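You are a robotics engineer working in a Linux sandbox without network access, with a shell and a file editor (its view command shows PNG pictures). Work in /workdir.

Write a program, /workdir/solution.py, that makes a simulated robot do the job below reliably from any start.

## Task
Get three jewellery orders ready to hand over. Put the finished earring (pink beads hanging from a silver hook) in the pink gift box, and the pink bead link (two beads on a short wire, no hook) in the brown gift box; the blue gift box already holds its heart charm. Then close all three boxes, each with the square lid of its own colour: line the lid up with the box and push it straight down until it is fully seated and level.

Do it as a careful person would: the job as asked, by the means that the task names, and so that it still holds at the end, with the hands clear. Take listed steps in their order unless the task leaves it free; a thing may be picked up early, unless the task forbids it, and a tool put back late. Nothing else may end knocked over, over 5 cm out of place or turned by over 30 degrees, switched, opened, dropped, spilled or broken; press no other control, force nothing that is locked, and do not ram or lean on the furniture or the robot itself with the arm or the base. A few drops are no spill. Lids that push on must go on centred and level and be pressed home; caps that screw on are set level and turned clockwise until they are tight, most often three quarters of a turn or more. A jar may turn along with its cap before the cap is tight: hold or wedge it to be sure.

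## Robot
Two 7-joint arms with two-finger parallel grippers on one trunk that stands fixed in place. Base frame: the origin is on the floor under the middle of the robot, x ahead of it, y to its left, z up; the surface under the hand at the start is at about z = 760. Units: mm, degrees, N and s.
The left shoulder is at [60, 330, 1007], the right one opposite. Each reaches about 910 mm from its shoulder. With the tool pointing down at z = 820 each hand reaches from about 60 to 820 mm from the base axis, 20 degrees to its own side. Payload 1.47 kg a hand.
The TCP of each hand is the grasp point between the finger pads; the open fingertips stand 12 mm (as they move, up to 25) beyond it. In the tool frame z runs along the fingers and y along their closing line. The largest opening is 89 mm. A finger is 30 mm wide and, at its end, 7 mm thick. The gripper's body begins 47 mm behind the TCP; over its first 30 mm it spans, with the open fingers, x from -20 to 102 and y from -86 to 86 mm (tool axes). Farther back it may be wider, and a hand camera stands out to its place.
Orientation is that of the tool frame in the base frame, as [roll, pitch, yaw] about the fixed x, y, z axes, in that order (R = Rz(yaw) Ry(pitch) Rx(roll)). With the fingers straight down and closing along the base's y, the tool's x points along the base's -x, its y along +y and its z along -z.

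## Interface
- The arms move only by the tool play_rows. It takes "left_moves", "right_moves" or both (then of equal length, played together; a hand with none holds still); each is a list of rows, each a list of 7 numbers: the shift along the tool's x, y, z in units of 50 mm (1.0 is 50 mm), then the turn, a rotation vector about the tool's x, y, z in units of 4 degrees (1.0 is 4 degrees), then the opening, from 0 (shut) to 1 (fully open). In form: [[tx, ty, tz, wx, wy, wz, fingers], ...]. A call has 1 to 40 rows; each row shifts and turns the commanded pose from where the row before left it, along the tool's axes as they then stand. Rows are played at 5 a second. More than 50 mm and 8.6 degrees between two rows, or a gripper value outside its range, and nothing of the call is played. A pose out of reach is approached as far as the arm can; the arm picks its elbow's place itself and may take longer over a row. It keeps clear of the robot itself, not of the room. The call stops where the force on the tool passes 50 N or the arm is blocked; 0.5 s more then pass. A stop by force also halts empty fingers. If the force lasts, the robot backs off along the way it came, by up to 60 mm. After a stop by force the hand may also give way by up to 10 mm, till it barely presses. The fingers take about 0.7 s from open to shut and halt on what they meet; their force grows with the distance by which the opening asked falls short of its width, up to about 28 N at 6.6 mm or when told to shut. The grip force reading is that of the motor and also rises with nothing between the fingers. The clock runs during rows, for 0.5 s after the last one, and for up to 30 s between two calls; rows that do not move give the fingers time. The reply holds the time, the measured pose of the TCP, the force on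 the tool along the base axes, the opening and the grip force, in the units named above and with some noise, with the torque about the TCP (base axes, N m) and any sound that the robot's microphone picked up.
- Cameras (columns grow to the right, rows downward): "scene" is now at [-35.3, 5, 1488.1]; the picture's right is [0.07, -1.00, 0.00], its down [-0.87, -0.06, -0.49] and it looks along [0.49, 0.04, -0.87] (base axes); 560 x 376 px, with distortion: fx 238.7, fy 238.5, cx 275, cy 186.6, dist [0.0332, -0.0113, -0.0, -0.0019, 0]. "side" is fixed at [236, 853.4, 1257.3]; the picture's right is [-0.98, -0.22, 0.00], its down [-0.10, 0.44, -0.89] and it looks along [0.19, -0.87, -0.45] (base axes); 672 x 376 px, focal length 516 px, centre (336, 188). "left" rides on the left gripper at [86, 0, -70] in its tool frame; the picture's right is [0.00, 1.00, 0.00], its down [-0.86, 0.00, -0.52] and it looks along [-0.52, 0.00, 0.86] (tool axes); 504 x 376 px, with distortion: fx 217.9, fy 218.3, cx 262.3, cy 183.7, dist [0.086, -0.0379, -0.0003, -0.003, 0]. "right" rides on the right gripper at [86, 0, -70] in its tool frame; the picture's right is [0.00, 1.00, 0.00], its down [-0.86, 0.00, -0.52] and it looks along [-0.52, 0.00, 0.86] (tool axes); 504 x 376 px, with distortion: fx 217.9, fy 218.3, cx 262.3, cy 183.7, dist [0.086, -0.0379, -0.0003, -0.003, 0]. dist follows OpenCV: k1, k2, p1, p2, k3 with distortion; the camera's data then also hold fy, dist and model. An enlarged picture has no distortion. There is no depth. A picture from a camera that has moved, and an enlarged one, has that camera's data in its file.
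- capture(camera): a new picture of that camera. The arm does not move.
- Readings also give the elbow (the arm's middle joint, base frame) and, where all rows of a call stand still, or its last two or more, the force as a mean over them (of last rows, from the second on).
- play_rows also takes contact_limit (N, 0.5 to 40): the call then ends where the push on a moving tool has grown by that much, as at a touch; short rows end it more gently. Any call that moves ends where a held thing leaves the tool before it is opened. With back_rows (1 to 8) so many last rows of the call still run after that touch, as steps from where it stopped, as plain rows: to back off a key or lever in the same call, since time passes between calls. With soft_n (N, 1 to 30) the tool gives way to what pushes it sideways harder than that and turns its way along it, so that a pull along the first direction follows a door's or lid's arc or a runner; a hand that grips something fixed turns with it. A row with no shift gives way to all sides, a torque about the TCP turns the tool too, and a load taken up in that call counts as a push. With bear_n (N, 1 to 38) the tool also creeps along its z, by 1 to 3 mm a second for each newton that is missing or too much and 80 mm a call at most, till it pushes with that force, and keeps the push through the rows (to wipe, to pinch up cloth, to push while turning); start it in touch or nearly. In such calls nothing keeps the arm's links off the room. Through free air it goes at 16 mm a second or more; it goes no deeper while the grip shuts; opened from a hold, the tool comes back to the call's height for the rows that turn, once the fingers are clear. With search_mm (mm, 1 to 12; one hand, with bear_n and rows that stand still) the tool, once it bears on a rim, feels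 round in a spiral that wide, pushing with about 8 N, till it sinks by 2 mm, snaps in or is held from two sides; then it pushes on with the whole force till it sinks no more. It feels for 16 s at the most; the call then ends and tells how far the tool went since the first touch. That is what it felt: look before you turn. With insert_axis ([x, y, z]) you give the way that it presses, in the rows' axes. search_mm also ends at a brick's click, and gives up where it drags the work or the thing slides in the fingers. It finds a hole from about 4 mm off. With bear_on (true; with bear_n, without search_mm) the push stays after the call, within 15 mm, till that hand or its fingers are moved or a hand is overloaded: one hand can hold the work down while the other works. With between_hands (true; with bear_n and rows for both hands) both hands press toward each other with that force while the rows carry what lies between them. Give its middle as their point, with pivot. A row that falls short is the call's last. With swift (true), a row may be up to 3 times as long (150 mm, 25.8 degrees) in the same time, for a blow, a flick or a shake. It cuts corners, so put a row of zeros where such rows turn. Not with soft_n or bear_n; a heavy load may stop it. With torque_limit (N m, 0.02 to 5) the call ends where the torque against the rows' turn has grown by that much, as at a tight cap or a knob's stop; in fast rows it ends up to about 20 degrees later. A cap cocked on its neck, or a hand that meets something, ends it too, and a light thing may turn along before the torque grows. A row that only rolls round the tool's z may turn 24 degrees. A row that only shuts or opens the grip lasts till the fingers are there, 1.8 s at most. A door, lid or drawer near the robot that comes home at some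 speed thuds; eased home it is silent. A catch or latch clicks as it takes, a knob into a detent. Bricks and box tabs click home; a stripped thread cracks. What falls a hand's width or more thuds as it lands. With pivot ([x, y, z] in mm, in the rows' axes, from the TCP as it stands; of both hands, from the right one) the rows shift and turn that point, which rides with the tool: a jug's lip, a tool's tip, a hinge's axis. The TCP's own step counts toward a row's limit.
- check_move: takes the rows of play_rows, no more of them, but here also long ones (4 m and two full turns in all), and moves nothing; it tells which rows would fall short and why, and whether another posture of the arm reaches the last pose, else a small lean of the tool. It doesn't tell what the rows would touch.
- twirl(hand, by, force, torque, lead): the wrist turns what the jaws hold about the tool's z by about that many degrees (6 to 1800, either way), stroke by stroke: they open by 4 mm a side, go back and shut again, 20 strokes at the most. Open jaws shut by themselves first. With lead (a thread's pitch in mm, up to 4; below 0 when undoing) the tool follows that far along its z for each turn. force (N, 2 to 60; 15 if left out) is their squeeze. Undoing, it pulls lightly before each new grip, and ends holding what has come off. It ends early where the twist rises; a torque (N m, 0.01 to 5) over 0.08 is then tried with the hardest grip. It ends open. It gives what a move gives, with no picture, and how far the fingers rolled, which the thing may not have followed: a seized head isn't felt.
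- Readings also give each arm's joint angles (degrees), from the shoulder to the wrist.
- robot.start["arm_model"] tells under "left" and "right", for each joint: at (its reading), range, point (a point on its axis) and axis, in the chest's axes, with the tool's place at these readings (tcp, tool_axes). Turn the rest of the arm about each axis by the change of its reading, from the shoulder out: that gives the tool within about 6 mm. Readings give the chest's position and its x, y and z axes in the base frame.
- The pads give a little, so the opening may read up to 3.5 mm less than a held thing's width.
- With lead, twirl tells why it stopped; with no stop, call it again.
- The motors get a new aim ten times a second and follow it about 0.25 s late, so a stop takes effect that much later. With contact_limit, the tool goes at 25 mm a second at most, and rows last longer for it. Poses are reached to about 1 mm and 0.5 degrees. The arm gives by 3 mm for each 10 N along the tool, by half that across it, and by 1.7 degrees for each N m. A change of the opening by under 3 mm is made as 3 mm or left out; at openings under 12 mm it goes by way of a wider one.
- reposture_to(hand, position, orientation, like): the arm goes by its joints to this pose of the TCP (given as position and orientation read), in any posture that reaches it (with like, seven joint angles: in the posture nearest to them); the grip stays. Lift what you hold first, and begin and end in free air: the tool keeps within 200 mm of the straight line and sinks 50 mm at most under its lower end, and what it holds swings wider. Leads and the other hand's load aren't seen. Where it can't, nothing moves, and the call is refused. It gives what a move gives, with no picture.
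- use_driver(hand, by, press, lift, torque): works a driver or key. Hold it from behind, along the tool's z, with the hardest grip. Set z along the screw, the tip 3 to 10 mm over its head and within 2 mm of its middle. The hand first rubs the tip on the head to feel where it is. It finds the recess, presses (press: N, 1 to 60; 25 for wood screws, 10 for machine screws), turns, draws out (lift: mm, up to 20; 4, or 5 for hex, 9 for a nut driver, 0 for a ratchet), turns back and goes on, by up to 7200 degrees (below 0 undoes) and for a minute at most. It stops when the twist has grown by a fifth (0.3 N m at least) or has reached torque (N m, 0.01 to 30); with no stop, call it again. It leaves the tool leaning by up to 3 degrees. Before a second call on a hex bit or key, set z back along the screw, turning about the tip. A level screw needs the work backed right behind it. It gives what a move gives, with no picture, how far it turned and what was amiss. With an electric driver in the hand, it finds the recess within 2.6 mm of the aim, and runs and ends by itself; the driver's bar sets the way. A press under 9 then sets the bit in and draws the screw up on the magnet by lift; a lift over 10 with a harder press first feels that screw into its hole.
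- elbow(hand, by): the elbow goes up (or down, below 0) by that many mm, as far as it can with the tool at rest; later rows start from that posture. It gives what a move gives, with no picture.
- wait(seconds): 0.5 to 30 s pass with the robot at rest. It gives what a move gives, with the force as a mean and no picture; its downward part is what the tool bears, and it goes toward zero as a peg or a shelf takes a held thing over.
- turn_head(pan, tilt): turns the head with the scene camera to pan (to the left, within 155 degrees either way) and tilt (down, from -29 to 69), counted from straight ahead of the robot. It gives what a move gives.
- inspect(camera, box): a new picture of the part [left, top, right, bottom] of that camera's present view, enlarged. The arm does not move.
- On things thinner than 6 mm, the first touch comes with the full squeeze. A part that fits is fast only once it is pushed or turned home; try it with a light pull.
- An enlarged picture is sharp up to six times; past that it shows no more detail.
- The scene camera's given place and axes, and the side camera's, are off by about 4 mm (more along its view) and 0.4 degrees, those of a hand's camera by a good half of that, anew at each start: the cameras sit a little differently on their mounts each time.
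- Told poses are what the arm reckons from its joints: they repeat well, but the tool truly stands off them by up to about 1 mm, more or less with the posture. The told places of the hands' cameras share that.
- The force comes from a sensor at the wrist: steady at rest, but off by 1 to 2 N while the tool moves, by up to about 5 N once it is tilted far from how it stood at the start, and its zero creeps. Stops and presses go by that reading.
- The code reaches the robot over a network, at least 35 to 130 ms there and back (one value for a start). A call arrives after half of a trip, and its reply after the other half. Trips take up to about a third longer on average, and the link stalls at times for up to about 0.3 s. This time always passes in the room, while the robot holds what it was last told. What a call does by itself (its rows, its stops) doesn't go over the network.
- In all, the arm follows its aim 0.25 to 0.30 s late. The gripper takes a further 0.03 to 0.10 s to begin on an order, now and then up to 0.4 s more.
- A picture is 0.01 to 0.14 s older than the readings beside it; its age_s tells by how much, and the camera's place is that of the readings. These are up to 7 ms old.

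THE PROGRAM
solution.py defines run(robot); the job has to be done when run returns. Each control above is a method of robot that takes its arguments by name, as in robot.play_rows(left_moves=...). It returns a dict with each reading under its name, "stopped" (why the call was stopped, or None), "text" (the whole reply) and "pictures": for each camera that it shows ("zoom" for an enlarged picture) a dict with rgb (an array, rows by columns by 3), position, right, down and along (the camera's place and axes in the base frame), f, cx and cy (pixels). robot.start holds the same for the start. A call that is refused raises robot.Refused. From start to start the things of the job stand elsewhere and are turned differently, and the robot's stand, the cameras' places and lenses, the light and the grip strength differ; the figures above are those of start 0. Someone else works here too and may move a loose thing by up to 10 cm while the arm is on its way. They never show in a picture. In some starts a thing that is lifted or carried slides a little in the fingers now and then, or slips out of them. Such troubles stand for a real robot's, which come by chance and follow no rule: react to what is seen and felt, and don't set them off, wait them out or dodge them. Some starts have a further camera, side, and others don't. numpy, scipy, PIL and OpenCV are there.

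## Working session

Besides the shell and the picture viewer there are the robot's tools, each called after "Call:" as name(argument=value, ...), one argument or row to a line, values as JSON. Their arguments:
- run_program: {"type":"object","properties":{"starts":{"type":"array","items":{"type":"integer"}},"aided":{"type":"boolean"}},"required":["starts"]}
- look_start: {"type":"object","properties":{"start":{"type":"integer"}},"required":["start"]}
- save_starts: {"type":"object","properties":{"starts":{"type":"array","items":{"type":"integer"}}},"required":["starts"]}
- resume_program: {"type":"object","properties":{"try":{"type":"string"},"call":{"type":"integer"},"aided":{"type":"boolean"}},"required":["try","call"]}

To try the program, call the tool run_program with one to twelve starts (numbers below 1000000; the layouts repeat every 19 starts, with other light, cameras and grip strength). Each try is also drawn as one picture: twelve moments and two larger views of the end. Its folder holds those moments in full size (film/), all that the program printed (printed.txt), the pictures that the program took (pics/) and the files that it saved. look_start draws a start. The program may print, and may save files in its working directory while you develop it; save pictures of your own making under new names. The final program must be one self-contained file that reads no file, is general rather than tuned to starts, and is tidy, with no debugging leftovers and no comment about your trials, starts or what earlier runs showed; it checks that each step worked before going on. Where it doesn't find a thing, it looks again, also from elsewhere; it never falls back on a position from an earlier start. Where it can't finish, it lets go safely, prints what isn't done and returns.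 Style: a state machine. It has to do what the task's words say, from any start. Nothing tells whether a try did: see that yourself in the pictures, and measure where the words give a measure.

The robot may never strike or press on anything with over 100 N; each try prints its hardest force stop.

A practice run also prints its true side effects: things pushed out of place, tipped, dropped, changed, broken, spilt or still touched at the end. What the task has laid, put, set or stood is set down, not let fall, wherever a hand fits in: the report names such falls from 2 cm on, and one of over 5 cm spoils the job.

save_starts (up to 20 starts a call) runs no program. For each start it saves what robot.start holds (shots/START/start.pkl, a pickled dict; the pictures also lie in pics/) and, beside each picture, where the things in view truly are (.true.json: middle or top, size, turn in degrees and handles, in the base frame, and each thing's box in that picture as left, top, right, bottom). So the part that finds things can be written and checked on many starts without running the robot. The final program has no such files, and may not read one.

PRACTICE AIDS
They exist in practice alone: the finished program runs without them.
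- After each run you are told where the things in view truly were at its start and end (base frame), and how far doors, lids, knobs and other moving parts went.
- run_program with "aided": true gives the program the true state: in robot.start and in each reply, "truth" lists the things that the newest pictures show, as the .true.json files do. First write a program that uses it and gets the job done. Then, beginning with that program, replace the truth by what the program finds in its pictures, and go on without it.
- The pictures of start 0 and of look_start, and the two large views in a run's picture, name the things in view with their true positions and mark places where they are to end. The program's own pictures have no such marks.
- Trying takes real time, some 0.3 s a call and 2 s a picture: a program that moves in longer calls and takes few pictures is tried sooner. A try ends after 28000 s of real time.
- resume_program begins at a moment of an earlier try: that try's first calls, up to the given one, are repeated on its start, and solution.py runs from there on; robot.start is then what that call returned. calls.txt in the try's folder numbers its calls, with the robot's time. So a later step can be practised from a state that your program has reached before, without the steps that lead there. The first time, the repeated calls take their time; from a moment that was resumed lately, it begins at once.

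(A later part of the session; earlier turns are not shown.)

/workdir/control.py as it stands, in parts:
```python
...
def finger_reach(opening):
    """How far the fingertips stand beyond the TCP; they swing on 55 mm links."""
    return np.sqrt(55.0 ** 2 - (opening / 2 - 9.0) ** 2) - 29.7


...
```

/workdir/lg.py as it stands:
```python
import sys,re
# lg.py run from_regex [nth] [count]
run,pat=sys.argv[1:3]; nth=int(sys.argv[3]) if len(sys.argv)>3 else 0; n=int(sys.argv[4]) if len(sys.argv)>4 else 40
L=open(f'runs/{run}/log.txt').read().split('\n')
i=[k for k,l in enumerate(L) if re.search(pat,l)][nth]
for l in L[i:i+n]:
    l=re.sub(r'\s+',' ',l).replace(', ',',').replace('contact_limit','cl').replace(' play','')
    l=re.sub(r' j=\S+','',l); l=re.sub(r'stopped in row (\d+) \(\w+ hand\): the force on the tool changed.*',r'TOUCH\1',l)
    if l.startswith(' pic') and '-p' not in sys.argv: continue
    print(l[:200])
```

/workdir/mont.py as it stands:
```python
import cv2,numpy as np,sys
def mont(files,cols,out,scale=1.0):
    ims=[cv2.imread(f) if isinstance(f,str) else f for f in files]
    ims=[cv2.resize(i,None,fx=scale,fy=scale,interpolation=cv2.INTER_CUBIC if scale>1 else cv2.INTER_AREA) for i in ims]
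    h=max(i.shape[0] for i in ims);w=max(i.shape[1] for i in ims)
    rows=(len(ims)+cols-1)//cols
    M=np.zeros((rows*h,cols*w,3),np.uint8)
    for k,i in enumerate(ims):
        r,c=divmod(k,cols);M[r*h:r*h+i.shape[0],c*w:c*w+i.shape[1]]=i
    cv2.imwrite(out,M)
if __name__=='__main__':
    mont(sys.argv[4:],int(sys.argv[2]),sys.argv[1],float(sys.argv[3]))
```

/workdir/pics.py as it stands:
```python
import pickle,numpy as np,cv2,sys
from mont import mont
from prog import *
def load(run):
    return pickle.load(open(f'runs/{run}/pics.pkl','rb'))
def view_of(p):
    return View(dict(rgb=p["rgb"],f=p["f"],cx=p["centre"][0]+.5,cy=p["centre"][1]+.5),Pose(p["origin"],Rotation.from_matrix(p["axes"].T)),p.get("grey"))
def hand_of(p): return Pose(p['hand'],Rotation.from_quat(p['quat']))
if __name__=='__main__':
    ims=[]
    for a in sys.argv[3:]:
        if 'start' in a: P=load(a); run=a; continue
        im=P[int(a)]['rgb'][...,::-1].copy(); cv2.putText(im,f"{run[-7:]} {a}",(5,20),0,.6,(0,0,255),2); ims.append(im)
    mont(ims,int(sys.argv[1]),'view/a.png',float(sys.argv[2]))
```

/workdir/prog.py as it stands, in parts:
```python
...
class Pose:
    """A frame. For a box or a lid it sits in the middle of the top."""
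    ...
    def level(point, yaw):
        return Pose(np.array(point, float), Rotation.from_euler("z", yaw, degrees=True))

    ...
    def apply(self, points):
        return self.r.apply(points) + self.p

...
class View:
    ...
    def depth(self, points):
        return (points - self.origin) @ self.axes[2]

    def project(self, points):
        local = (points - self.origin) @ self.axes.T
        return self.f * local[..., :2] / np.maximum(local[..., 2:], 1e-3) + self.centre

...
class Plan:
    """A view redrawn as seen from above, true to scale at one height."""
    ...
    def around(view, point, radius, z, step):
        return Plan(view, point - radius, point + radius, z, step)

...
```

Call:
run_program(
  starts=[7,11,12,0,3,6,8,9,10,13],
)

```text
start 7: the program ran to its end; ended at 270 s after 200 calls; force stops 1, the hardest at 50 N; side effects: none; picture: runs/017_start7/film.png
truly, at the start (base frame, mm): bead link middle [591.0, -3.0, 763.0], turned 20.0 degrees; gift box middle [433.0, -281.0, 773.0], turned 170.0 degrees; gift box middle [578.0, -257.0, 773.0], turned -131.0 degrees; gift box lid middle [504.0, -387.0, 766.0], turned 135.0 degrees; gift box lid middle [540.0, -138.0, 766.0], turned -66.0 degrees; gift box lid middle [560.0, 251.0, 766.0], turned 34.0 degrees; gift box middle [530.0, 110.0, 773.0], turned -90.0 degrees; heart charm middle [539.0, 110.0, 762.0], turned -90.0 degrees; round-nose pliers handle middle [632.0, -55.0, 766.0], turned to -0.0 degrees (shut 0.0, open 15.0); round-nose pliers middle [657.0, -52.0, 766.0], turned -90.0 degrees; sorting dish middle [700.0, -200.0, 772.0], turned -90.0 degrees; flat-nose pliers handle middle [834.0, 25.0, 764.0], turned to -0.0 degrees (shut 0.0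, open 24.0); flat-nose pliers middle [839.0, -14.0, 765.0], turned -90.0 degrees
truly, at the end (base frame, mm): bead link middle [433.0, -280.0, 765.0], turned -10.0 degrees; gift box middle [434.0, -280.0, 773.0], turned 171.0 degrees; gift box middle [578.0, -258.0, 773.0], turned -130.0 degrees; gift box lid middle [578.0, -258.0, 781.0], turned -130.0 degrees; gift box lid middle [434.0, -280.0, 781.0], turned -99.0 degrees; gift box lid middle [530.0, 110.0, 781.0], turned 0.0 degrees; gift box middle [530.0, 110.0, 773.0], turned -90.0 degrees
truly, parts that move: round-nose pliers handle turns from 0 (shut) to 15 (open) degrees: -0 at the start, -0 to -0 on the way, -0 at the end; flat-nose pliers handle turns from 0 (shut) to 24 (open) degrees: -0 at the start, -0 to -0 on the way, -0 at the end; kitchen scale tare button slides from 0 (shut) to 2 (open) mm: -0 at the start, -0 to -0 on the way, -0 at the end; bead drop turns from -125 (shut) to 125 (open) degrees: -43.9 at the start, -44.4 to 128.1 on the way, 123.9 at the end; cleaner time key slides from 0 (shut) to 2 (open) mm: -0 at the start, -0 to -0 on the way, -0 at the end; cleaner lid turns from 0 (shut) to 100 (open) degrees: -0 at the start, -0 to -0 on the way, -0 at the end; top drawer unit drawer slides from 0 (shut) to 455 (open) mm: 0 at the start, 0 to 0 on the way, 0 at the end
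earring: the fingers did not close on the beads
earring: the fingers did not close on the beads
Both pieces are packed and all three boxes are closed.

start 11: the program ran to its end; ended at 255 s after 170 calls; force stops 0; side effects: none; picture: runs/017_start11/film.png
truly, at the start (base frame, mm): gift box middle [356.0, -111.0, 773.0], turned 22.0 degrees; gift box middle [473.0, -60.0, 773.0], turned -84.0 degrees; gift box lid middle [480.0, -372.0, 766.0], turned -113.0 degrees; gift box lid middle [347.0, -237.0, 766.0], turned 131.0 degrees; gift box lid middle [575.0, 484.0, 766.0], turned -17.0 degrees; gift box middle [480.0, 110.0, 773.0], turned -90.0 degrees; kitchen scale tare button middle [574.0, 615.0, 779.0], slid to -0.0 (shut 0.0, open 2.0); kitchen scale middle [660.0, 670.0, 769.0], turned -90.0 degrees; sorting dish middle [710.0, 470.0, 772.0], turned -90.0 degrees; sorting dish middle [630.0, 380.0, 772.0], turned -90.0 degrees; teardrop pendant mould middle [800.0, 580.0, 764.0], turned -90.0 degrees; sorting dish middle [650.0, -200.0, 772.0], turned -90.0 degrees; round-nose pliers handle middle [582.0, -55.0, 766.0], turned to -0.0 degrees (shut 0.0, open 15.0); round-nose pliers middle [607.0, -52.0, 766.0], turned -90.0 degrees
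truly, at the end (base frame, mm): gift box middle [357.0, -110.0, 773.0], turned 22.0 degrees; gift box middle [473.0, -60.0, 773.0], turned -84.0 degrees; gift box lid middle [473.0, -60.0, 781.0], turned 96.0 degrees; gift box lid middle [357.0, -110.0, 781.0], turned -158.0 degrees; gift box lid middle [480.0, 109.0, 781.0], turned -90.0 degrees; gift box middle [480.0, 109.0, 773.0], turned -90.0 degrees; kitchen scale tare button middle [574.0, 615.0, 779.0], slid to -0.0 (shut 0.0, open 2.0); sponge middle [630.0, -480.0, 776.0]
truly, parts that move: kitchen scale tare button slides from 0 (shut) to 2 (open) mm: -0 at the start, -0 to -0 on the way, -0 at the end; round-nose pliers handle turns from 0 (shut) to 15 (open) degrees: -0 at the start, -0 to -0 on the way, -0 at the end; flat-nose pliers handle turns from 0 (shut) to 24 (open) degrees: -0 at the start, -0 to -0 on the way, -0 at the end; hook eye turns from 0 (shut) to 70 (open) degrees: -0 at the start, -0 to -0 on the way, -0 at the end; bead drop turns from -125 (shut) to 125 (open) degrees: -60.6 at the start, -66.2 to -60.6 on the way, -63.2 at the end; cleaner time key slides from 0 (shut) to 2 (open) mm: -0 at the start, -0 to -0 on the way, -0 at the end; resin lamp key slides from 0 (shut) to 2 (open) mm: -0 at the start, -0 to -0 on the way, -0 at the end
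Both pieces are packed and all three boxes are closed.

start 12: the program ran to its end; ended at 327 s after 239 calls; force stops 0; side effects: none; picture: runs/017_start12/film.png
truly, at the start (base frame, mm): gift box middle [452.0, 15.0, 773.0], turned 161.0 degrees; gift box middle [623.0, 34.0, 773.0], turned 118.0 degrees; gift box lid middle [684.0, -315.0, 766.0], turned -121.0 degrees; gift box lid middle [487.0, -287.0, 766.0], turned -166.0 degrees; gift box lid middle [542.0, 495.0, 766.0], turned -19.0 degrees; gift box middle [580.0, 160.0, 773.0], turned -90.0 degrees; heart charm middle [589.0, 160.0, 762.0], turned -90.0 degrees; round-nose pliers handle middle [682.0, -5.0, 766.0], turned to -0.0 degrees (shut 0.0, open 15.0)
truly, at the end (base frame, mm): gift box middle [452.0, 15.0, 773.0], turned 161.0 degrees; gift box middle [620.0, 36.0, 773.0], turned 119.0 degrees; gift box lid middle [620.0, 36.0, 781.0], turned -151.0 degrees; gift box lid middle [452.0, 15.0, 781.0], turned -109.0 degrees; gift box lid middle [580.0, 159.0, 781.0], turned 0.0 degrees; gift box middle [580.0, 159.0, 773.0], turned -90.0 degrees
truly, parts that move: round-nose pliers handle turns from 0 (shut) to 15 (open) degrees: -0 at the start, -0 to -0 on the way, -0 at the end; flat-nose pliers handle turns from 0 (shut) to 24 (open) degrees: -0 at the start, -0 to -0 on the way, -0 at the end; bead drop turns from -125 (shut) to 125 (open) degrees: -60.6 at the start, -85.5 to -8.1 on the way, -85.5 at the end; top drawer unit drawer slides from 0 (shut) to 455 (open) mm: 0 at the start, 0 to 0 on the way, 0 at the end; cleaner time key slides from 0 (shut) to 2 (open) mm: -0 at the start, -0 to -0 on the way, -0 at the end; cleaner start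 key slides from 0 (shut) to 2 (open) mm: -0 at the start, -0 to -0 on the way, -0 at the end; kitchen scale tare button slides from 0 (shut) to 2 (open) mm: -0 at the start, -0 to -0 on the way, -0 at the end
earring: the fingers did not get down into the box
earring: the fingers did not get down into the box
Both pieces are packed and all three boxes are closed.

start 0: the program ran to its end; ended at 216 s after 165 calls; force stops 0; side effects: none; picture: runs/017_start0/film.png
truly, at the start (base frame, mm): gift box middle [344.0, -22.0, 773.0], turned -69.0 degrees; gift box middle [488.0, -68.0, 773.0], turned 152.0 degrees; gift box lid middle [429.0, -323.0, 766.0], turned 111.0 degrees; gift box lid middle [345.0, -160.0, 766.0], turned 160.0 degrees; gift box lid middle [360.0, 162.0, 766.0], turned 70.0 degrees; gift box middle [480.0, 160.0, 773.0], turned -90.0 degrees; heart charm middle [489.0, 160.0, 762.0], turned -90.0 degrees; bead drop middle [529.0, -296.0, 763.0], turned to -60.6 degrees (shut -125.0, open 125.0); sorting dish middle [650.0, -150.0, 772.0], turned -90.0 degrees; round-nose pliers handle middle [582.0, -5.0, 766.0], turned to -0.0 degrees (shut 0.0, open 15.0); round-nose pliers middle [607.0, -2.0, 766.0], turned -90.0 degrees; steel bangle middle [700.0, -235.0, 762.0], turned -90.0 degrees; brass bangle middle [670.0, -320.0, 762.0], turned -90.0 degrees; sponge middle [630.0, -430.0, 776.0]; sorting dish middle [630.0, 430.0, 772.0], turned -90.0 degrees
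truly, at the end (base frame, mm): gift box middle [344.0, -21.0, 773.0], turned -69.0 degrees; gift box middle [489.0, -68.0, 773.0], turned 151.0 degrees; gift box lid middle [489.0, -67.0, 781.0], turned 151.0 degrees; gift box lid middle [344.0, -21.0, 781.0], turned -159.0 degrees; gift box lid middle [481.0, 159.0, 781.0], turned 0.0 degrees; gift box middle [481.0, 159.0, 773.0], turned -90.0 degrees; kitchen scale tare button middle [574.0, 665.0, 779.0], slid to -0.0 (shut 0.0, open 2.0); sponge middle [630.0, -430.0, 776.0]; sorting dish middle [630.0, 430.0, 772.0], turned -90.0 degrees; water jug middle [680.0, -575.0, 832.0], turned -70.0 degrees
truly, parts that move: bead drop turns from -125 (shut) to 125 (open) degrees: -60.6 at the start, -68.6 to 31.1 on the way, 21.5 at the end; round-nose pliers handle turns from 0 (shut) to 15 (open) degrees: -0 at the start, -0 to -0 on the way, -0 at the end; kitchen scale tare button slides from 0 (shut) to 2 (open) mm: -0 at the start, -0 to -0 on the way, -0 at the end; cleaner time key slides from 0 (shut) to 2 (open) mm: -0 at the start, -0 to -0 on the way, -0 at the end; flat-nose pliers handle turns from 0 (shut) to 24 (open) degrees: -0 at the start, -0 to -0 on the way, -0 at the end
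Both pieces are packed and all three boxes are closed.

start 3: the program ran to its end; ended at 332 s after 247 calls; force stops 0; side effects: none; picture: runs/017_start3/film.png
truly, at the start (base frame, mm): gift box middle [449.0, -136.0, 773.0], turned 149.0 degrees; gift box middle [475.0, 103.0, 773.0], turned -79.0 degrees; gift box lid middle [583.0, -110.0, 766.0], turned 144.0 degrees; gift box lid middle [448.0, -347.0, 766.0], turned -82.0 degrees; gift box lid middle [601.0, 492.0, 766.0], turned -147.0 degrees; gift box middle [580.0, 160.0, 773.0], turned -90.0 degrees; heart charm middle [589.0, 160.0, 762.0], turned -90.0 degrees
truly, at the end (base frame, mm): gift box middle [450.0, -136.0, 773.0], turned 149.0 degrees; gift box middle [474.0, 103.0, 773.0], turned -79.0 degrees; gift box lid middle [474.0, 103.0, 781.0], turned -169.0 degrees; gift box lid middle [450.0, -136.0, 781.0], turned 60.0 degrees; gift box lid middle [580.0, 160.0, 781.0], turned -180.0 degrees; gift box middle [580.0, 160.0, 773.0], turned -90.0 degrees
truly, parts that move: bead drop turns from -125 (shut) to 125 (open) degrees: -60.6 at the start, -61.8 to -10.5 on the way, -38.2 at the end; round-nose pliers handle turns from 0 (shut) to 15 (open) degrees: -0 at the start, -0 to -0 on the way, -0 at the end; top drawer unit drawer slides from 0 (shut) to 455 (open) mm: 0 at the start, 0 to 0 on the way, 0 at the end; cleaner time key slides from 0 (shut) to 2 (open) mm: -0 at the start, -0 to -0 on the way, -0 at the end; flat-nose pliers handle turns from 0 (shut) to 24 (open) degrees: -0 at the start, -0 to -0 on the way, -0 at the end; kitchen scale tare button slides from 0 (shut) to 2 (open) mm: -0 at the start, -0 to -0 on the way, -0 at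 the end
earring: the fingers did not get down into the box
earring: the fingers did not get down into the box
brown: the lid caught on the rim
brown: the lid caught on the rim
Both pieces are packed and all three boxes are closed.

start 6: the program ran to its end; ended at 344 s after 234 calls; force stops 0; side effects: none; picture: runs/017_start6/film.png
truly, at the start (base frame, mm): gift box middle [374.0, 157.0, 773.0], turned 135.0 degrees; gift box middle [676.0, 6.0, 773.0], turned -82.0 degrees; gift box lid middle [512.0, -77.0, 766.0], turned -122.0 degrees; gift box lid middle [341.0, -187.0, 766.0], turned 71.0 degrees; gift box lid middle [510.0, 314.0, 766.0], turned -26.0 degrees; gift box middle [480.0, 110.0, 773.0], turned -90.0 degrees; heart charm middle [489.0, 110.0, 762.0], turned -90.0 degrees; round-nose pliers handle middle [582.0, -55.0, 766.0], turned to -0.0 degrees (shut 0.0, open 15.0); round-nose pliers middle [607.0, -52.0, 766.0], turned -90.0 degrees; sorting dish middle [650.0, -200.0, 772.0], turned -90.0 degrees; bead drop middle [468.0, -404.0, 763.0], turned to -60.6 degrees (shut -125.0, open 125.0); steel bangle middle [700.0, -285.0, 762.0], turned -90.0 degrees; brass bangle middle [670.0, -370.0, 762.0], turned -90.0 degrees; sorting dish middle [630.0, 380.0, 772.0], turned -90.0 degrees; sponge middle [630.0, -480.0, 776.0]
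truly, at the end (base frame, mm): gift box middle [373.0, 157.0, 773.0], turned 135.0 degrees; gift box middle [676.0, 7.0, 773.0], turned -82.0 degrees; gift box lid middle [512.0, -77.0, 766.0], turned -122.0 degrees; gift box lid middle [373.0, 158.0, 781.0], turned 45.0 degrees; gift box lid middle [480.0, 109.0, 781.0], turned -90.0 degrees; gift box middle [480.0, 109.0, 773.0], turned -90.0 degrees; kitchen scale tare button middle [574.0, 615.0, 779.0], slid to -0.0 (shut 0.0, open 2.0); sponge middle [630.0, -480.0, 776.0]
truly, parts that move: round-nose pliers handle turns from 0 (shut) to 15 (open) degrees: -0 at the start, -0 to -0 on the way, -0 at the end; bead drop turns from -125 (shut) to 125 (open) degrees: -60.6 at the start, -66 to -6 on the way, -35.5 at the end; kitchen scale tare button slides from 0 (shut) to 2 (open) mm: -0 at the start, -0 to -0 on the way, -0 at the end; cleaner time key slides from 0 (shut) to 2 (open) mm: -0 at the start, -0 to -0 on the way, -0 at the end; flat-nose pliers handle turns from 0 (shut) to 24 (open) degrees: -0 at the start, -0 to -0 on the way, -0 at the end; hook eye turns from 0 (shut) to 70 (open) degrees: -0 at the start, -0 to -0 on the way, -0 at the end; hook eye turns from 0 (shut) to 70 (open) degrees: -0 at the start, -0 to -0 on the way, -0 at the end; hook eye turns from 0 (shut) to 70 (open) degrees: -0 at the start, -0 to -0 on the way, -0 at the end
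earring: the fingers did not get down into the box
earring: the fingers did not get down into the box
earring: the fingers did not get down into the box
earring: the fingers did not get down into the box
Not done: the earring is not in its box.
Not done: the pink box is not closed.

start 8: the program ran to its end; ended at 226 s after 163 calls; force stops 0; side effects: none; picture: runs/017_start8/film.png
truly, at the start (base frame, mm): bead link middle [709.0, 261.0, 763.0], turned -119.0 degrees; gift box middle [514.0, -100.0, 773.0], turned -87.0 degrees; gift box middle [611.0, -122.0, 773.0], turned -20.0 degrees; gift box lid middle [575.0, -401.0, 766.0], turned 58.0 degrees; gift box lid middle [542.0, -269.0, 766.0], turned -177.0 degrees; gift box lid middle [505.0, 181.0, 766.0], turned 118.0 degrees; gift box middle [580.0, 60.0, 773.0], turned -90.0 degrees; heart charm middle [589.0, 60.0, 762.0], turned -90.0 degrees; sorting dish middle [750.0, -250.0, 772.0], turned -90.0 degrees; round-nose pliers handle middle [682.0, -105.0, 766.0], turned to -0.0 degrees (shut 0.0, open 15.0); brass bangle middle [770.0, -420.0, 762.0], turned -90.0 degrees; round-nose pliers middle [707.0, -102.0, 766.0], turned -90.0 degrees; steel bangle middle [800.0, -335.0, 762.0], turned -90.0 degrees; sponge middle [730.0, -530.0, 776.0]
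truly, at the end (base frame, mm): bead link middle [515.0, -99.0, 765.0], turned 93.0 degrees; gift box middle [514.0, -100.0, 773.0], turned -87.0 degrees; gift box middle [611.0, -122.0, 773.0], turned -20.0 degrees; gift box lid middle [611.0, -122.0, 781.0], turned 70.0 degrees; gift box lid middle [515.0, -100.0, 781.0], turned -87.0 degrees; gift box lid middle [581.0, 60.0, 781.0], turned 90.0 degrees; gift box middle [581.0, 60.0, 773.0], turned -90.0 degrees
truly, parts that move: round-nose pliers handle turns from 0 (shut) to 15 (open) degrees: -0 at the start, -0 to -0 on the way, -0 at the end; bead drop turns from -125 (shut) to 125 (open) degrees: -60.6 at the start, -60.6 to -15.2 on the way, -36.9 at the end; cleaner time key slides from 0 (shut) to 2 (open) mm: -0 at the start, -0 to -0 on the way, -0 at the end; top drawer unit drawer slides from 0 (shut) to 455 (open) mm: 0 at the start, 0 to 0 on the way, 0 at the end; cleaner lid turns from 0 (shut) to 100 (open) degrees: -0 at the start, -0 to -0 on the way, -0 at the end; flat-nose pliers handle turns from 0 (shut) to 24 (open) degrees: -0 at the start, -0 to -0 on the way, -0 at the end; kitchen scale tare button slides from 0 (shut) to 2 (open) mm: -0 at the start, -0 to -0 on the way, -0 at the end; pin end turns from 0 (shut) to 85 (open) degrees: -0 at the start, -0 to -0 on the way, -0 at the end
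Both pieces are packed and all three boxes are closed.

start 9: the program ran to its end; ended at 213 s after 158 calls; force stops 0; side effects: none; picture: runs/017_start9/film.png
truly, at the start (base frame, mm): gift box middle [483.0, -109.0, 773.0], turned 165.0 degrees; gift box middle [475.0, 80.0, 773.0], turned -61.0 degrees; gift box lid middle [634.0, -26.0, 766.0], turned -11.0 degrees; gift box lid middle [472.0, -212.0, 766.0], turned -105.0 degrees; gift box lid middle [613.0, 420.0, 766.0], turned 3.0 degrees; gift box middle [580.0, 110.0, 773.0], turned -90.0 degrees; heart charm middle [589.0, 110.0, 762.0], turned -90.0 degrees; round-nose pliers handle middle [682.0, -55.0, 766.0], turned to -0.0 degrees (shut 0.0, open 15.0)
truly, at the end (base frame, mm): gift box middle [484.0, -109.0, 773.0], turned 165.0 degrees; gift box middle [475.0, 81.0, 773.0], turned -61.0 degrees; gift box lid middle [475.0, 81.0, 781.0], turned -61.0 degrees; gift box lid middle [484.0, -108.0, 781.0], turned -105.0 degrees; gift box lid middle [580.0, 109.0, 781.0], turned -90.0 degrees; gift box middle [581.0, 109.0, 773.0], turned -90.0 degrees
truly, parts that move: round-nose pliers handle turns from 0 (shut) to 15 (open) degrees: -0 at the start, -0 to -0 on the way, -0 at the end; cleaner time key slides from 0 (shut) to 2 (open) mm: -0 at the start, -0 to -0 on the way, -0 at the end; top drawer unit drawer slides from 0 (shut) to 455 (open) mm: 0 at the start, 0 to 0 on the way, 0 at the end; bead drop turns from -125 (shut) to 125 (open) degrees: -60.6 at the start, -63.1 to -15 on the way, -40.8 at the end; flat-nose pliers handle turns from 0 (shut) to 24 (open) degrees: -0 at the start, -0 to -0 on the way, -0 at the end; kitchen scale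 tare button slides from 0 (shut) to 2 (open) mm: -0 at the start, -0 to -0 on the way, -0 at the end
Both pieces are packed and all three boxes are closed.

start 10: the program ran to its end; ended at 312 s after 247 calls; force stops 0; side effects: none; picture: runs/017_start10/film.png
truly, at the start (base frame, mm): gift box middle [484.0, -112.0, 773.0], turned -79.0 degrees; gift box middle [376.0, 160.0, 773.0], turned -160.0 degrees; gift box lid middle [521.0, -258.0, 766.0], turned 85.0 degrees; gift box lid middle [446.0, 44.0, 766.0], turned -121.0 degrees; gift box lid middle [362.0, 341.0, 766.0], turned 118.0 degrees; gift box middle [480.0, 160.0, 773.0], turned -90.0 degrees; heart charm middle [489.0, 160.0, 762.0], turned -90.0 degrees; bead drop middle [537.0, -359.0, 763.0], turned to -60.6 degrees (shut -125.0, open 125.0); sorting dish middle [650.0, -150.0, 772.0], turned -90.0 degrees; round-nose pliers handle middle [582.0, -5.0, 766.0], turned to -0.0 degrees (shut 0.0, open 15.0); round-nose pliers middle [607.0, -2.0, 766.0], turned -90.0 degrees; brass bangle middle [670.0, -320.0, 762.0], turned -90.0 degrees; steel bangle middle [700.0, -235.0, 762.0], turned -90.0 degrees; sponge middle [630.0, -430.0, 776.0]; sorting dish middle [630.0, 430.0, 772.0], turned -90.0 degrees
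truly, at the end (base frame, mm): gift box middle [495.0, -77.0, 773.0], turned -53.0 degrees; gift box middle [374.0, 159.0, 773.0], turned -160.0 degrees; gift box lid middle [375.0, 159.0, 781.0], turned -160.0 degrees; gift box lid middle [498.0, 21.0, 766.0], turned -90.0 degrees; gift box lid middle [480.0, 160.0, 781.0], turned 90.0 degrees; gift box middle [480.0, 160.0, 773.0], turned -90.0 degrees; kitchen scale tare button middle [574.0, 665.0, 779.0], slid to -0.0 (shut 0.0, open 2.0); sponge middle [630.0, -430.0, 776.0]; sorting dish middle [630.0, 430.0, 772.0], turned -90.0 degrees; water jug middle [680.0, -575.0, 832.0], turned -70.0 degrees
truly, parts that move: bead drop turns from -125 (shut) to 125 (open) degrees: -60.6 at the start, -61.4 to -12.6 on the way, -42.9 at the end; round-nose pliers handle turns from 0 (shut) to 15 (open) degrees: -0 at the start, -0 to -0 on the way, -0 at the end; kitchen scale tare button slides from 0 (shut) to 2 (open) mm: -0 at the start, -0 to -0 on the way, -0 at the end; cleaner time key slides from 0 (shut) to 2 (open) mm: -0 at the start, -0 to -0 on the way, -0 at the end; top drawer unit drawer slides from 0 (shut) to 455 (open) mm: 0 at the start, 0 to 0 on the way, 0 at the end; flat-nose pliers handle turns from 0 (shut) to 24 (open) degrees: -0 at the start, -0 to -0 on the way, -0 at the end; hook eye turns from 0 (shut) to 70 (open) degrees: -0 at the start, -0 to -0 on the way, -0 at the end; hook eye turns from 0 (shut) to 70 (open) degrees: -0 at the start, -0 to -0 on the way, -0 at the end
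brown: the lid is not seated
brown: the lid caught on the rim
brown: the lid caught on the rim
brown: the lid caught on the rim
blue: the left arm was stopped: stopped in row 1 (left hand): the held thing left the tool; the commanded pose is now the measured one
Not done: the brown box is not closed.

start 13: the program ran to its end; ended at 232 s after 177 calls; force stops 0; side effects: none; picture: runs/017_start13/film.png
truly, at the start (base frame, mm): gift box middle [389.0, 26.0, 773.0], turned -91.0 degrees; gift box middle [493.0, -4.0, 773.0], turned 80.0 degrees; gift box lid middle [535.0, -248.0, 766.0], turned -6.0 degrees; gift box lid middle [384.0, -107.0, 766.0], turned 162.0 degrees; gift box lid middle [373.0, 312.0, 766.0], turned -153.0 degrees; gift box middle [480.0, 110.0, 773.0], turned -90.0 degrees; sorting dish middle [650.0, -200.0, 772.0], turned -90.0 degrees; heart charm middle [489.0, 110.0, 762.0], turned -90.0 degrees; round-nose pliers handle middle [582.0, -55.0, 766.0], turned to -0.0 degrees (shut 0.0, open 15.0); round-nose pliers middle [607.0, -52.0, 766.0], turned -90.0 degrees; steel bangle middle [700.0, -285.0, 762.0], turned -90.0 degrees; brass bangle middle [670.0, -370.0, 762.0], turned -90.0 degrees; sponge middle [630.0, -480.0, 776.0]
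truly, at the end (base frame, mm): gift box middle [389.0, 25.0, 773.0], turned -91.0 degrees; gift box middle [493.0, -4.0, 773.0], turned 80.0 degrees; gift box lid middle [493.0, -3.0, 781.0], turned 80.0 degrees; gift box lid middle [389.0, 25.0, 781.0], turned 179.0 degrees; gift box lid middle [480.0, 110.0, 781.0], turned 180.0 degrees; gift box middle [480.0, 109.0, 773.0], turned -90.0 degrees; kitchen scale tare button middle [574.0, 615.0, 779.0], slid to -0.0 (shut 0.0, open 2.0); sponge middle [630.0, -480.0, 776.0]
truly, parts that move: round-nose pliers handle turns from 0 (shut) to 15 (open) degrees: -0 at the start, -0 to -0 on the way, -0 at the end; kitchen scale tare button slides from 0 (shut) to 2 (open) mm: -0 at the start, -0 to -0 on the way, -0 at the end; cleaner time key slides from 0 (shut) to 2 (open) mm: -0 at the start, -0 to -0 on the way, -0 at the end; cleaner start key slides from 0 (shut) to 2 (open) mm: -0 at the start, -0 to -0 on the way, -0 at the end; bead drop turns from -125 (shut) to 125 (open) degrees: -60.6 at the start, -60.6 to -13.2 on the way, -44.1 at the end; flat-nose pliers handle turns from 0 (shut) to 24 (open) degrees: -0 at the start, -0 to -0 on the way, -0 at the end
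pink: the lid caught on the rim
brown: the lid slid in the fingers
Both pieces are packed and all three boxes are closed.
```

```bash
cd /workdir && python3 lg.py 017_start6 "== put_jewel" 0 34 | cut -c1-170; echo; python3 lg.py 017_start3 "== put_jewel" 0 22 | cut -c1-170
```

```text
== put_jewel ['earring']
 35.2 r n=22 pos=[722.1,16.4,844.2] rpy=[-2.7,7.9,7.4] F=[0.2,0.2,-0.6] T=[-0.01,0.01,0.0] op=5.7/27.0 
 sight_box 50 (675.84 7.35 787.45 | 0.00 0.00 8.29)
 36.2 r n=1 pos=[715.6,12.9,841.3] rpy=[-2.6,6.0,8.2] F=[-0.2,0.0,-0.6] T=[0.01,-0.03,0.0] op=5.7/27.0 
 sight_box 50 (675.76 6.97 786.70 | 0.00 0.00 8.28)
 38.0 r n=4 pos=[668.6,6.4,843.9] rpy=[0.2,0.1,8.4] F=[-0.7,0.0,0.3] T=[0.02,-0.07,0.02] op=5.7/27.2 
 40.1 r n=6 {'cl': 4} pos=[671.6,5.9,807.3] rpy=[0.1,0.0,8.3] F=[0.0,0.1,-0.8] T=[-0.01,-0.01,-0.01] op=5.7/27.0 
 41.4 r n=3 {'cl': 4} pos=[667.2,6.3,803.9] rpy=[0.1,0.0,8.4] F=[0.0,0.0,0.1] T=[0.0,-0.01,0.01] op=5.7/27.1 TOUCH3
 42.9 r n=6 {'cl': 6} pos=[667.7,5.3,803.7] rpy=[0.0,0.2,8.3] F=[0.0,-0.1,0.6] T=[0.0,-0.02,0.0] op=5.7/27.5 TOUCH4
 44.3 r n=20 {'cl': 3} pos=[668.6,5.4,803.8] rpy=[-0.1,0.1,8.3] F=[-0.2,-0.5,0.3] T=[0.07,-0.06,0.0] op=5.7/27.2 TOUCH4
!! setback the fingers did not get down into the box
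 box (675.76 6.97 786.70 | 0.00 0.00 8.28) in_hand (5.55 -0.17 -22.61 | -0.20 0.10 -0.10)
== recover ['earring']
 49.1 r n=21 pos=[465.4,-402.3,831.0] rpy=[0.0,0.1,-133.2] F=[0.1,0.1,-0.4] T=[-0.01,0.01,-0.01] op=5.7/27.2 
 51.7 r n=9 {'cl': 3.0} pos=[466.2,-403.1,801.7] rpy=[0.0,0.1,-133.2] F=[0.1,0.2,0.2] T=[-0.01,0.0,-0.01] op=5.7/26.6 TOUCH9
 52.8 r n=8 {'cl': 3.0} pos=[466.1,-403.1,801.7] rpy=[0.0,0.1,-133.2] F=[0.1,0.1,0.1] T=[0.0,0.01,-0.01] op=5.7/27.1 TOUCH3
 54.0 r n=2 pos=[465.8,-403.0,801.7] rpy=[0.0,0.1,-133.2] F=[-0.1,0.2,-0.4] T=[-0.01,-0.04,0.0] op=14.1/0.0 
== survey ['earring']
 55.4 r n=4 pos=[465.5,-402.8,929.8] rpy=[-0.1,0.0,-133.2] F=[-0.5,0.6,-0.4] T=[-0.08,-0.06,0.0] op=14.1/0.0 
 56.6 r n=3 pos=[399.2,-442.0,1000.8] rpy=[0.0,0.0,-133.4] F=[-0.2,0.3,0.3] T=[-0.05,-0.03,0.01] op=88.8/0.1 
 60.0 repo r n=0 pos=[300.4,-500.1,1060.2] rpy=[0.1,-0.1,-44.8] F=[0.0,0.1,-0.6] T=[-0.02,0.0,0.0] op=88.8/0.0 
 boxes {'pink': '(681.01 11.21 786.00 | 0.00 0.00 7.67)','blue': '(486.10 114.97 786.00 | 0.00 0.00 -0.23)','brown': '(380.09 162.19 786.00 | 0.00 0.00 44.34)'} lids {'pi
 leads [([473.0,-390.0],0.77,98),([560.0,74.0],0.69,0),([748.0,302.0],0.47,0),([853.0,348.0],0.46,108),([729.0,286.0],0.41,0),([754.0,270.0],0.4,0),([719.0,272.0],0.39,0)
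== choose ['earring']
== find_jewel ['earring']
 69.7 r n=17 pos=[473.7,-390.6,859.6] rpy=[0.0,0.0,-152.0] F=[0.4,-0.1,-0.6] T=[0.01,0.04,0.0] op=88.8/0.1 
 jewels [([469.5,-398.5],-140,0.75,257)]
 jewel (469.50 -398.50 763.00 | 0.00 0.00 -140.01) 0.75 257
== pick_jewel ['earring']
 71.1 r n=2 pos=[470.1,-397.9,825.6] rpy=[0.1,-0.1,-140.1] F=[1.2,1.2,0.1] T=[-0.15,0.13,-0.01] op=88.8/0.0 

== put_jewel ['earring']
 31.7 r n=15 pos=[488.7,50.4,841.0] rpy=[0.0,0.2,-79.0] F=[0.1,-0.5,-0.2] T=[0.09,0.02,0.01] op=5.6/27.3 
 sight_box 50 (475.60 102.64 786.46 | 0.00 0.00 11.08)
 32.9 r n=1 pos=[482.9,63.2,843.3] rpy=[0.0,0.1,-78.7] F=[-0.5,-0.2,0.1] T=[0.03,-0.07,0.0] op=5.6/27.2 
 sight_box 50 (475.56 102.82 786.36 | 0.00 0.00 10.98)
 34.2 r n=3 pos=[476.2,96.2,843.9] rpy=[-0.1,-0.3,-79.2] F=[0.1,-0.2,0.2] T=[0.02,0.01,0.01] op=5.6/27.5 
 36.3 r n=6 {'cl': 4} pos=[476.8,96.3,809.1] rpy=[0.0,0.2,-78.7] F=[-0.5,-0.4,-0.2] T=[0.05,-0.06,0.0] op=5.6/27.2 
 37.7 r n=4 {'cl': 4} pos=[478.7,93.1,803.5] rpy=[0.0,0.1,-79.2] F=[-0.1,-0.2,0.3] T=[0.02,-0.03,0.0] op=5.6/26.7 TOUCH4
 39.0 r n=6 {'cl': 6} pos=[478.3,93.2,803.1] rpy=[-0.3,-0.1,-79.3] F=[-0.2,0.0,-0.1] T=[0.0,-0.03,0.01] op=5.6/27.2 TOUCH4
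 40.4 r n=19 {'cl': 3} pos=[477.7,93.2,803.0] rpy=[-0.3,-0.1,-79.3] F=[-0.1,-0.3,0.4] T=[0.03,-0.03,0.0] op=5.6/27.1 TOUCH4
!! setback the fingers did not get down into the box
 box (475.56 102.82 786.36 | 0.00 0.00 -79.02) in_hand (-6.36 -0.75 -22.81 | -0.10 0.10 -179.68)
== recover ['earring']
 44.4 r n=17 pos=[531.8,-256.4,831.8] rpy=[0.1,0.2,-115.9] F=[-0.5,0.2,0.1] T=[-0.03,-0.06,0.02] op=5.6/27.2 
 46.9 r n=9 {'cl': 3.0} pos=[531.5,-256.5,802.0] rpy=[0.1,0.2,-115.9] F=[-0.4,0.1,0.6] T=[-0.01,-0.05,0.0] op=5.6/27.5 TOUCH9
 48.0 r n=9 {'cl': 3.0} pos=[532.1,-256.5,802.1] rpy=[0.1,0.2,-115.9] F=[-0.3,-0.1,0.5] T=[0.03,-0.04,0.0] op=5.6/26.9 TOUCH3
 49.2 r n=2 pos=[532.1,-256.5,802.0] rpy=[0.1,0.2,-115.9] F=[-0.3,0.0,-0.3] T=[0.01,-0.04,0.0] op=14.0/0.0 
== survey ['earring']
 50.6 r n=4 pos=[531.6,-256.6,930.0] rpy=[0.1,0.2,-115.9] F=[-0.3,-0.2,-0.2] T=[0.02,-0.01,0.01] op=14.0/0.1 
 52.1 r n=4 pos=[439.6,-353.9,999.5] rpy=[0.0,-0.3,-115.8] F=[-0.4,-0.2,0.0] T=[0.02,-0.04,0.0] op=88.9/0.0 
```

```bash
cd /workdir && grep -n "pic " runs/017_start6/log.txt | head -8; python3 - <<'E'
from pics import *
ims=[]
for run,i in (('017_start6',3),('017_start3',3),('017_start0',3),('017_start8',3),('017_start12',3),('017_start9',4)):
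    P=load(run); i=[k for k,p in enumerate(P) if 'sight_box' in p['names']][1]; p=P[i]; v=view_of(p); h=hand_of(p)
    c=v.project(h.apply([0,0,-30.0])); s=v.f/v.depth(h.apply([0,0,-30.0]))*30
    im=cv2.getRectSubPix(p['rgb'],(int(2*s),int(2*s)),tuple(map(float,c)))[...,::-1]
    im=cv2.resize(im,(330,330),interpolation=cv2.INTER_CUBIC); cv2.putText(im,run[4:],(5,20),0,.6,(0,0,255),2); ims.append(im)
mont(ims,3,'view/a.png',1.0)
E
```

```text
9:    pic 0 ['calibrate', '_calibrate', 'look']
11:    pic 1 ['look', 'look_around', 'nearest_jewel']
16:    pic 2 ['look', 'look_around', 'nearest_jewel']
28:    pic 3 ['look', 'sight_box', '_sight_box']
31:    pic 4 ['look', 'sight_box', '_sight_box']
54:    pic 5 ['look', 'look_around', 'nearest_jewel']
59:    pic 6 ['look', 'look_around', 'nearest_jewel']
71:    pic 7 ['look', 'sight_box', '_sight_box']
```

View /workdir/view/a.png

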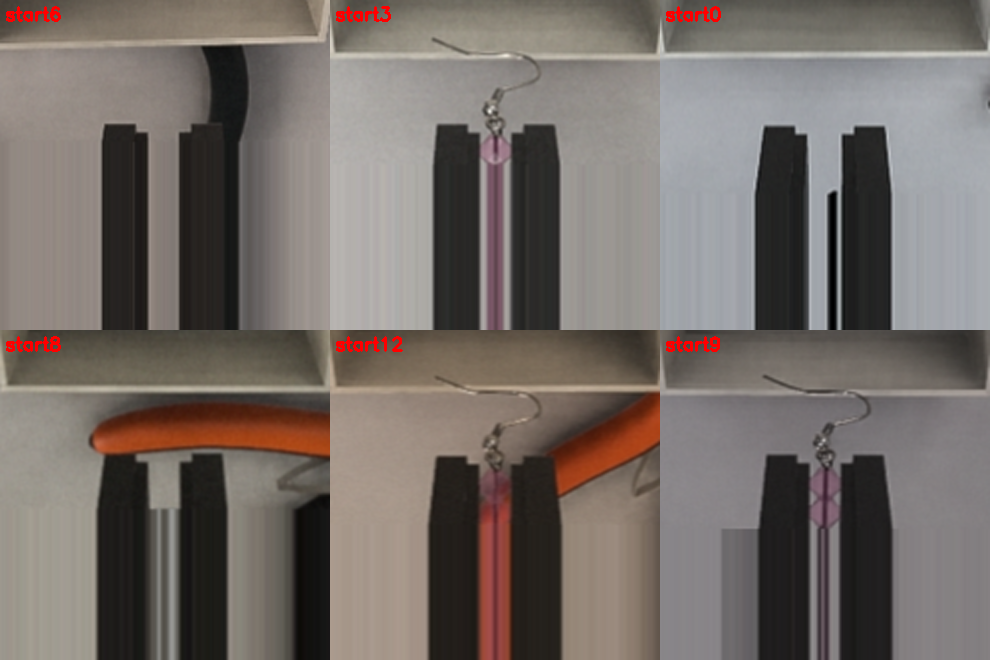

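```bash
cd /workdir && python3 lg.py 017_start7 "== find_jewel" 0 75 | grep -v "^ boxes\|^ leads\|repo" | cut -c1-190
```

```text
== find_jewel ['earring']
 20.6 r n=17 pos=[595.7,-0.1,859.4] rpy=[0.1,0.0,-67.4] F=[-0.3,0.0,0.2] T=[0.01,-0.05,-0.01] op=88.9/0.2 
 mount right True [-83.3 -2.01 67.32]
 jewels [([591.0,-4.0],-71,0.79,0)]
 jewel (591.00 -4.00 763.00 | 0.00 0.00 -70.86) 0.79 0
== choose ['earring']
== find_jewel ['earring']
 24.9 r n=13 pos=[750.4,-354.6,858.6] rpy=[-0.1,0.1,-163.9] F=[-0.4,-0.3,0.4] T=[0.04,-0.06,-0.01] op=88.9/0.0 
 jewels [([742.0,-356.5],-136,0.41,1416)]
 jewel (742.00 -356.50 763.00 | 0.00 0.00 -136.30) 0.41 1416
== pick_jewel ['earring']
 27.4 r n=4 pos=[742.0,-357.9,825.4] rpy=[0.0,0.1,-136.5] F=[-0.3,0.0,0.2] T=[0.0,-0.06,-0.01] op=88.9/0.1 
 jewels [([742.0,-357.5],-148,0.44,1725)]
 grasp [14. 0. 0.] turn 0 opening 13.0
 29.3 r n=2 pos=[741.8,-357.7,824.9] rpy=[0.1,0.1,-136.5] F=[-0.4,0.2,0.3] T=[-0.01,-0.06,-0.01] op=13.3/0.1 
 30.6 r n=2 pos=[730.2,-365.3,826.1] rpy=[-0.1,-0.1,-147.8] F=[0.0,-0.1,0.2] T=[0.02,0.01,0.01] op=13.3/0.0 
 32.6 r n=7 {'cl': 3.0} pos=[730.1,-364.5,792.2] rpy=[-0.1,-0.1,-147.7] F=[-0.1,-0.2,0.3] T=[0.04,-0.02,-0.01] op=13.3/0.0 
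 34.6 r n=11 {'cl': 2.5} pos=[730.0,-364.1,788.3] rpy=[-0.1,-0.1,-147.7] F=[-0.4,-0.2,0.4] T=[0.04,-0.06,-0.01] op=13.3/0.1 TOUCH7
 35.6 r n=2 pos=[731.0,-364.1,789.8] rpy=[-0.1,-0.1,-148.2] F=[-0.1,-0.3,0.6] T=[0.06,-0.01,-0.02] op=0.0/20.3 stopped in row 1 (right hand): the force on the tool passed its limit at 50 N (
 36.8 r n=2 pos=[730.6,-364.2,789.2] rpy=[0.0,-0.1,-148.2] F=[-0.4,-0.3,0.3] T=[0.04,-0.07,-0.01] op=12.9/0.1 
!! setback the fingers did not close on the beads
 jewel (742.00 -357.50 763.00 | 0.00 0.00 -147.89) 0.44 1725
== recover ['earring']
 38.1 r n=2 pos=[730.6,-364.2,789.3] rpy=[0.0,-0.1,-148.2] F=[-0.4,-0.2,0.6] T=[0.02,-0.06,-0.01] op=20.9/0.1 
== survey ['earring']
 39.5 r n=4 pos=[729.6,-365.1,929.9] rpy=[-0.1,0.0,-148.3] F=[-0.5,0.2,-0.3] T=[-0.03,-0.07,-0.02] op=20.9/0.0 
 41.9 r n=5 pos=[558.8,-418.2,1000.7] rpy=[0.0,-0.1,-148.2] F=[-0.4,0.3,0.0] T=[-0.04,-0.05,-0.02] op=88.9/0.0 
== choose ['earring']
== find_jewel ['earring']
 55.2 r n=19 pos=[757.0,-371.0,860.1] rpy=[0.3,-0.1,-170.3] F=[-0.1,0.1,0.3] T=[-0.01,-0.03,-0.02] op=88.9/0.0 
 jewels [([751.0,-373.0],-149,0.5,1912)]
 jewel (751.00 -373.00 763.00 | 0.00 0.00 -149.11) 0.5 1912
== pick_jewel ['earring']
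 56.9 r n=3 pos=[751.3,-374.1,825.4] rpy=[-0.1,0.1,-149.1] F=[-0.6,-0.3,0.4] T=[0.03,-0.1,0.01] op=88.9/0.0 
 jewels [([750.5,-374.0],-152,0.52,1988)]
 grasp [11.6 -7.9 0. ] turn -30 opening 18.0
 58.8 r n=2 pos=[751.0,-373.2,825.0] rpy=[0.0,0.1,-148.9] F=[-0.2,0.0,0.3] T=[0.02,-0.04,0.0] op=18.2/0.1 
 60.4 r n=5 pos=[736.3,-373.1,825.1] rpy=[-0.2,0.1,177.5] F=[0.0,0.0,0.2] T=[0.01,0.01,-0.01] op=18.2/0.0 
 62.5 r n=7 {'cl': 3.0} pos=[736.6,-371.9,794.1] rpy=[-0.2,0.1,177.6] F=[-0.1,0.0,0.0] T=[0.01,-0.03,0.0] op=18.2/0.1 
 64.7 r n=13 {'cl': 2.5} pos=[737.1,-371.8,789.4] rpy=[0.0,-0.1,177.9] F=[-0.3,0.0,1.0] T=[-0.01,-0.04,0.0] op=18.2/0.1 TOUCH8
 65.9 r n=2 pos=[737.1,-371.7,789.8] rpy=[0.1,-0.1,177.9] F=[-0.4,0.4,1.8] T=[-0.03,-0.07,-0.01] op=0.0/22.4 
 67.2 r n=2 pos=[736.9,-371.8,789.5] rpy=[0.1,-0.1,177.9] F=[-0.1,0.2,0.3] T=[-0.02,0.0,-0.01] op=17.9/0.1 
!! setback the fingers did not close on the beads
 jewel (750.50 -374.00 763.00 | 0.00 0.00 -152.30) 0.52 1988
== recover ['earring']
 68.4 r n=2 pos=[737.0,-371.8,789.5] rpy=[0.1,-0.1,177.9] F=[-0.2,0.2,0.4] T=[-0.03,-0.02,0.0] op=25.8/0.0 
== survey ['earring']
 69.8 r n=4 pos=[736.4,-372.0,928.8] rpy=[0.1,-0.1,177.9] F=[-0.4,0.1,-0.2] T=[-0.01,-0.05,-0.01] op=25.8/0.1 
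 71.6 r n=5 pos=[562.0,-423.3,1000.6] rpy=[0.1,0.0,177.9] F=[-0.2,0.4,0.2] T=[-0.05,-0.04,0.0] op=88.9/0.1 
== choose ['earring']
== find_jewel ['earring']
 85.8 r n=20 pos=[759.0,-370.9,860.1] rpy=[0.3,0.1,-175.8] F=[0.0,-0.2,0.4] T=[0.03,-0.01,0.01] op=88.9/0.0 
 jewels [([753.5,-371.0],-166,0.49,2169)]
 jewel (753.50 -371.00 763.00 | 0.00 0.00 -165.55) 0.49 2169
== pick_jewel ['earring']
 87.9 r n=2 pos=[753.6,-369.6,824.2] rpy=[-0.1,0.2,-165.8] F=[-0.1,0.2,0.2] T=[-0.02,-0.01,0.0] op=88.9/0.1 
 jewels [([753.5,-372.0],-165,0.51,2082)]
 grasp [12.5 -6.6 0. ] turn -20 opening 18.0
 89.7 r n=2 pos=[753.5,-369.7,824.3] rpy=[-0.1,0.2,-165.8] F=[-0.1,0.2,0.0] T=[-0.03,-0.01,0.0] op=17.5/0.1 
 91.0 r n=3 pos=[739.6,-369.1,825.3] rpy=[-0.1,-0.1,174.7] F=[0.2,0.0,0.2] T=[-0.01,0.02,0.0] op=17.5/0.1 
 93.0 r n=7 {'cl': 3.0} pos=[739.7,-368.7,793.2] rpy=[0.0,-0.1,175.3] F=[-0.1,0.1,0.3] T=[0.0,0.0,0.0] op=17.5/0.0 
```

```bash
cd /workdir && grep -n "pic " runs/017_start7/log.txt | head -9 | tr '\n' ' '; python3 - <<'E'
from pics import *
P=load('017_start7')
ims=[]
p=P[0]; v=view_of(p); h=hand_of(p)
im=np.clip(p['rgb'].astype(float)*2.2,0,255).astype(np.uint8)[...,::-1].copy()
z=-finger_reach(88.8)
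k=4
im=cv2.resize(im,None,fx=k,fy=k,interpolation=cv2.INTER_CUBIC)
for x in range(-15,16,5):
    for dz in (0,10,20):
        c=(v.project(h.apply([x,44.4,z+dz]))+.5)*k
        cv2.circle(im,tuple(int(a) for a in c),2,(0,0,255),-1)
c=(v.project(h.apply([0,48,z+8]))+.5)*k
ims.append(cv2.getRectSubPix(im,(440,440),tuple(map(float,c))))
looks=[i for i,p in enumerate(P) if 'pick_jewel' in p['names']][:3]
for i,(cx,cy,gx,gy,yaw,op) in zip(looks,((742,-357.5,730,-364.1,-147.7,13),(750.5,-374,737.1,-371.8,177.9,18),(753.5,-372,739.7,-368.7,175.3,18))):
    v=view_of(P[i]); pl=Plan.around(v,np.array([cx,cy,0.]),33,763,0.15)
    im=np.clip(pl.rgb*1.3,0,255).astype(np.uint8)[...,::-1].copy()
    g=Pose.level([gx,gy,763],yaw)
    for s in (1,-1):
        q=g.apply([[-15,s*op/2,0],[15,s*op/2,0],[15,s*(op/2+7),0],[-15,s*(op/2+7),0]])
        cv2.polylines(im,[((q[:,:2]-pl.low)/pl.step)[:,::-1].astype(np.int32)],True,(0,255,0),1)
    ims.append(im)
mont(ims,2,'view/a.png',1.0)
E
```

```text
10:    pic 0 ['calibrate', '_calibrate', 'look'] 12:    pic 1 ['look', 'look_around', 'nearest_jewel'] 18:    pic 2 ['look', 'look_around', 'nearest_jewel'] 23:    pic 3 ['look', 'look_around', 'nearest_jewel'] 45:    pic 4 ['look', 'look_around', 'nearest_jewel'] 50:    pic 5 ['look', 'look_around', 'nearest_jewel'] 72:    pic 6 ['look', 'look_around', 'nearest_jewel'] 77:    pic 7 ['look', 'look_around', 'nearest_jewel'] 89:    pic 8 ['look', 'sight_box', '_sight_box'] 
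```

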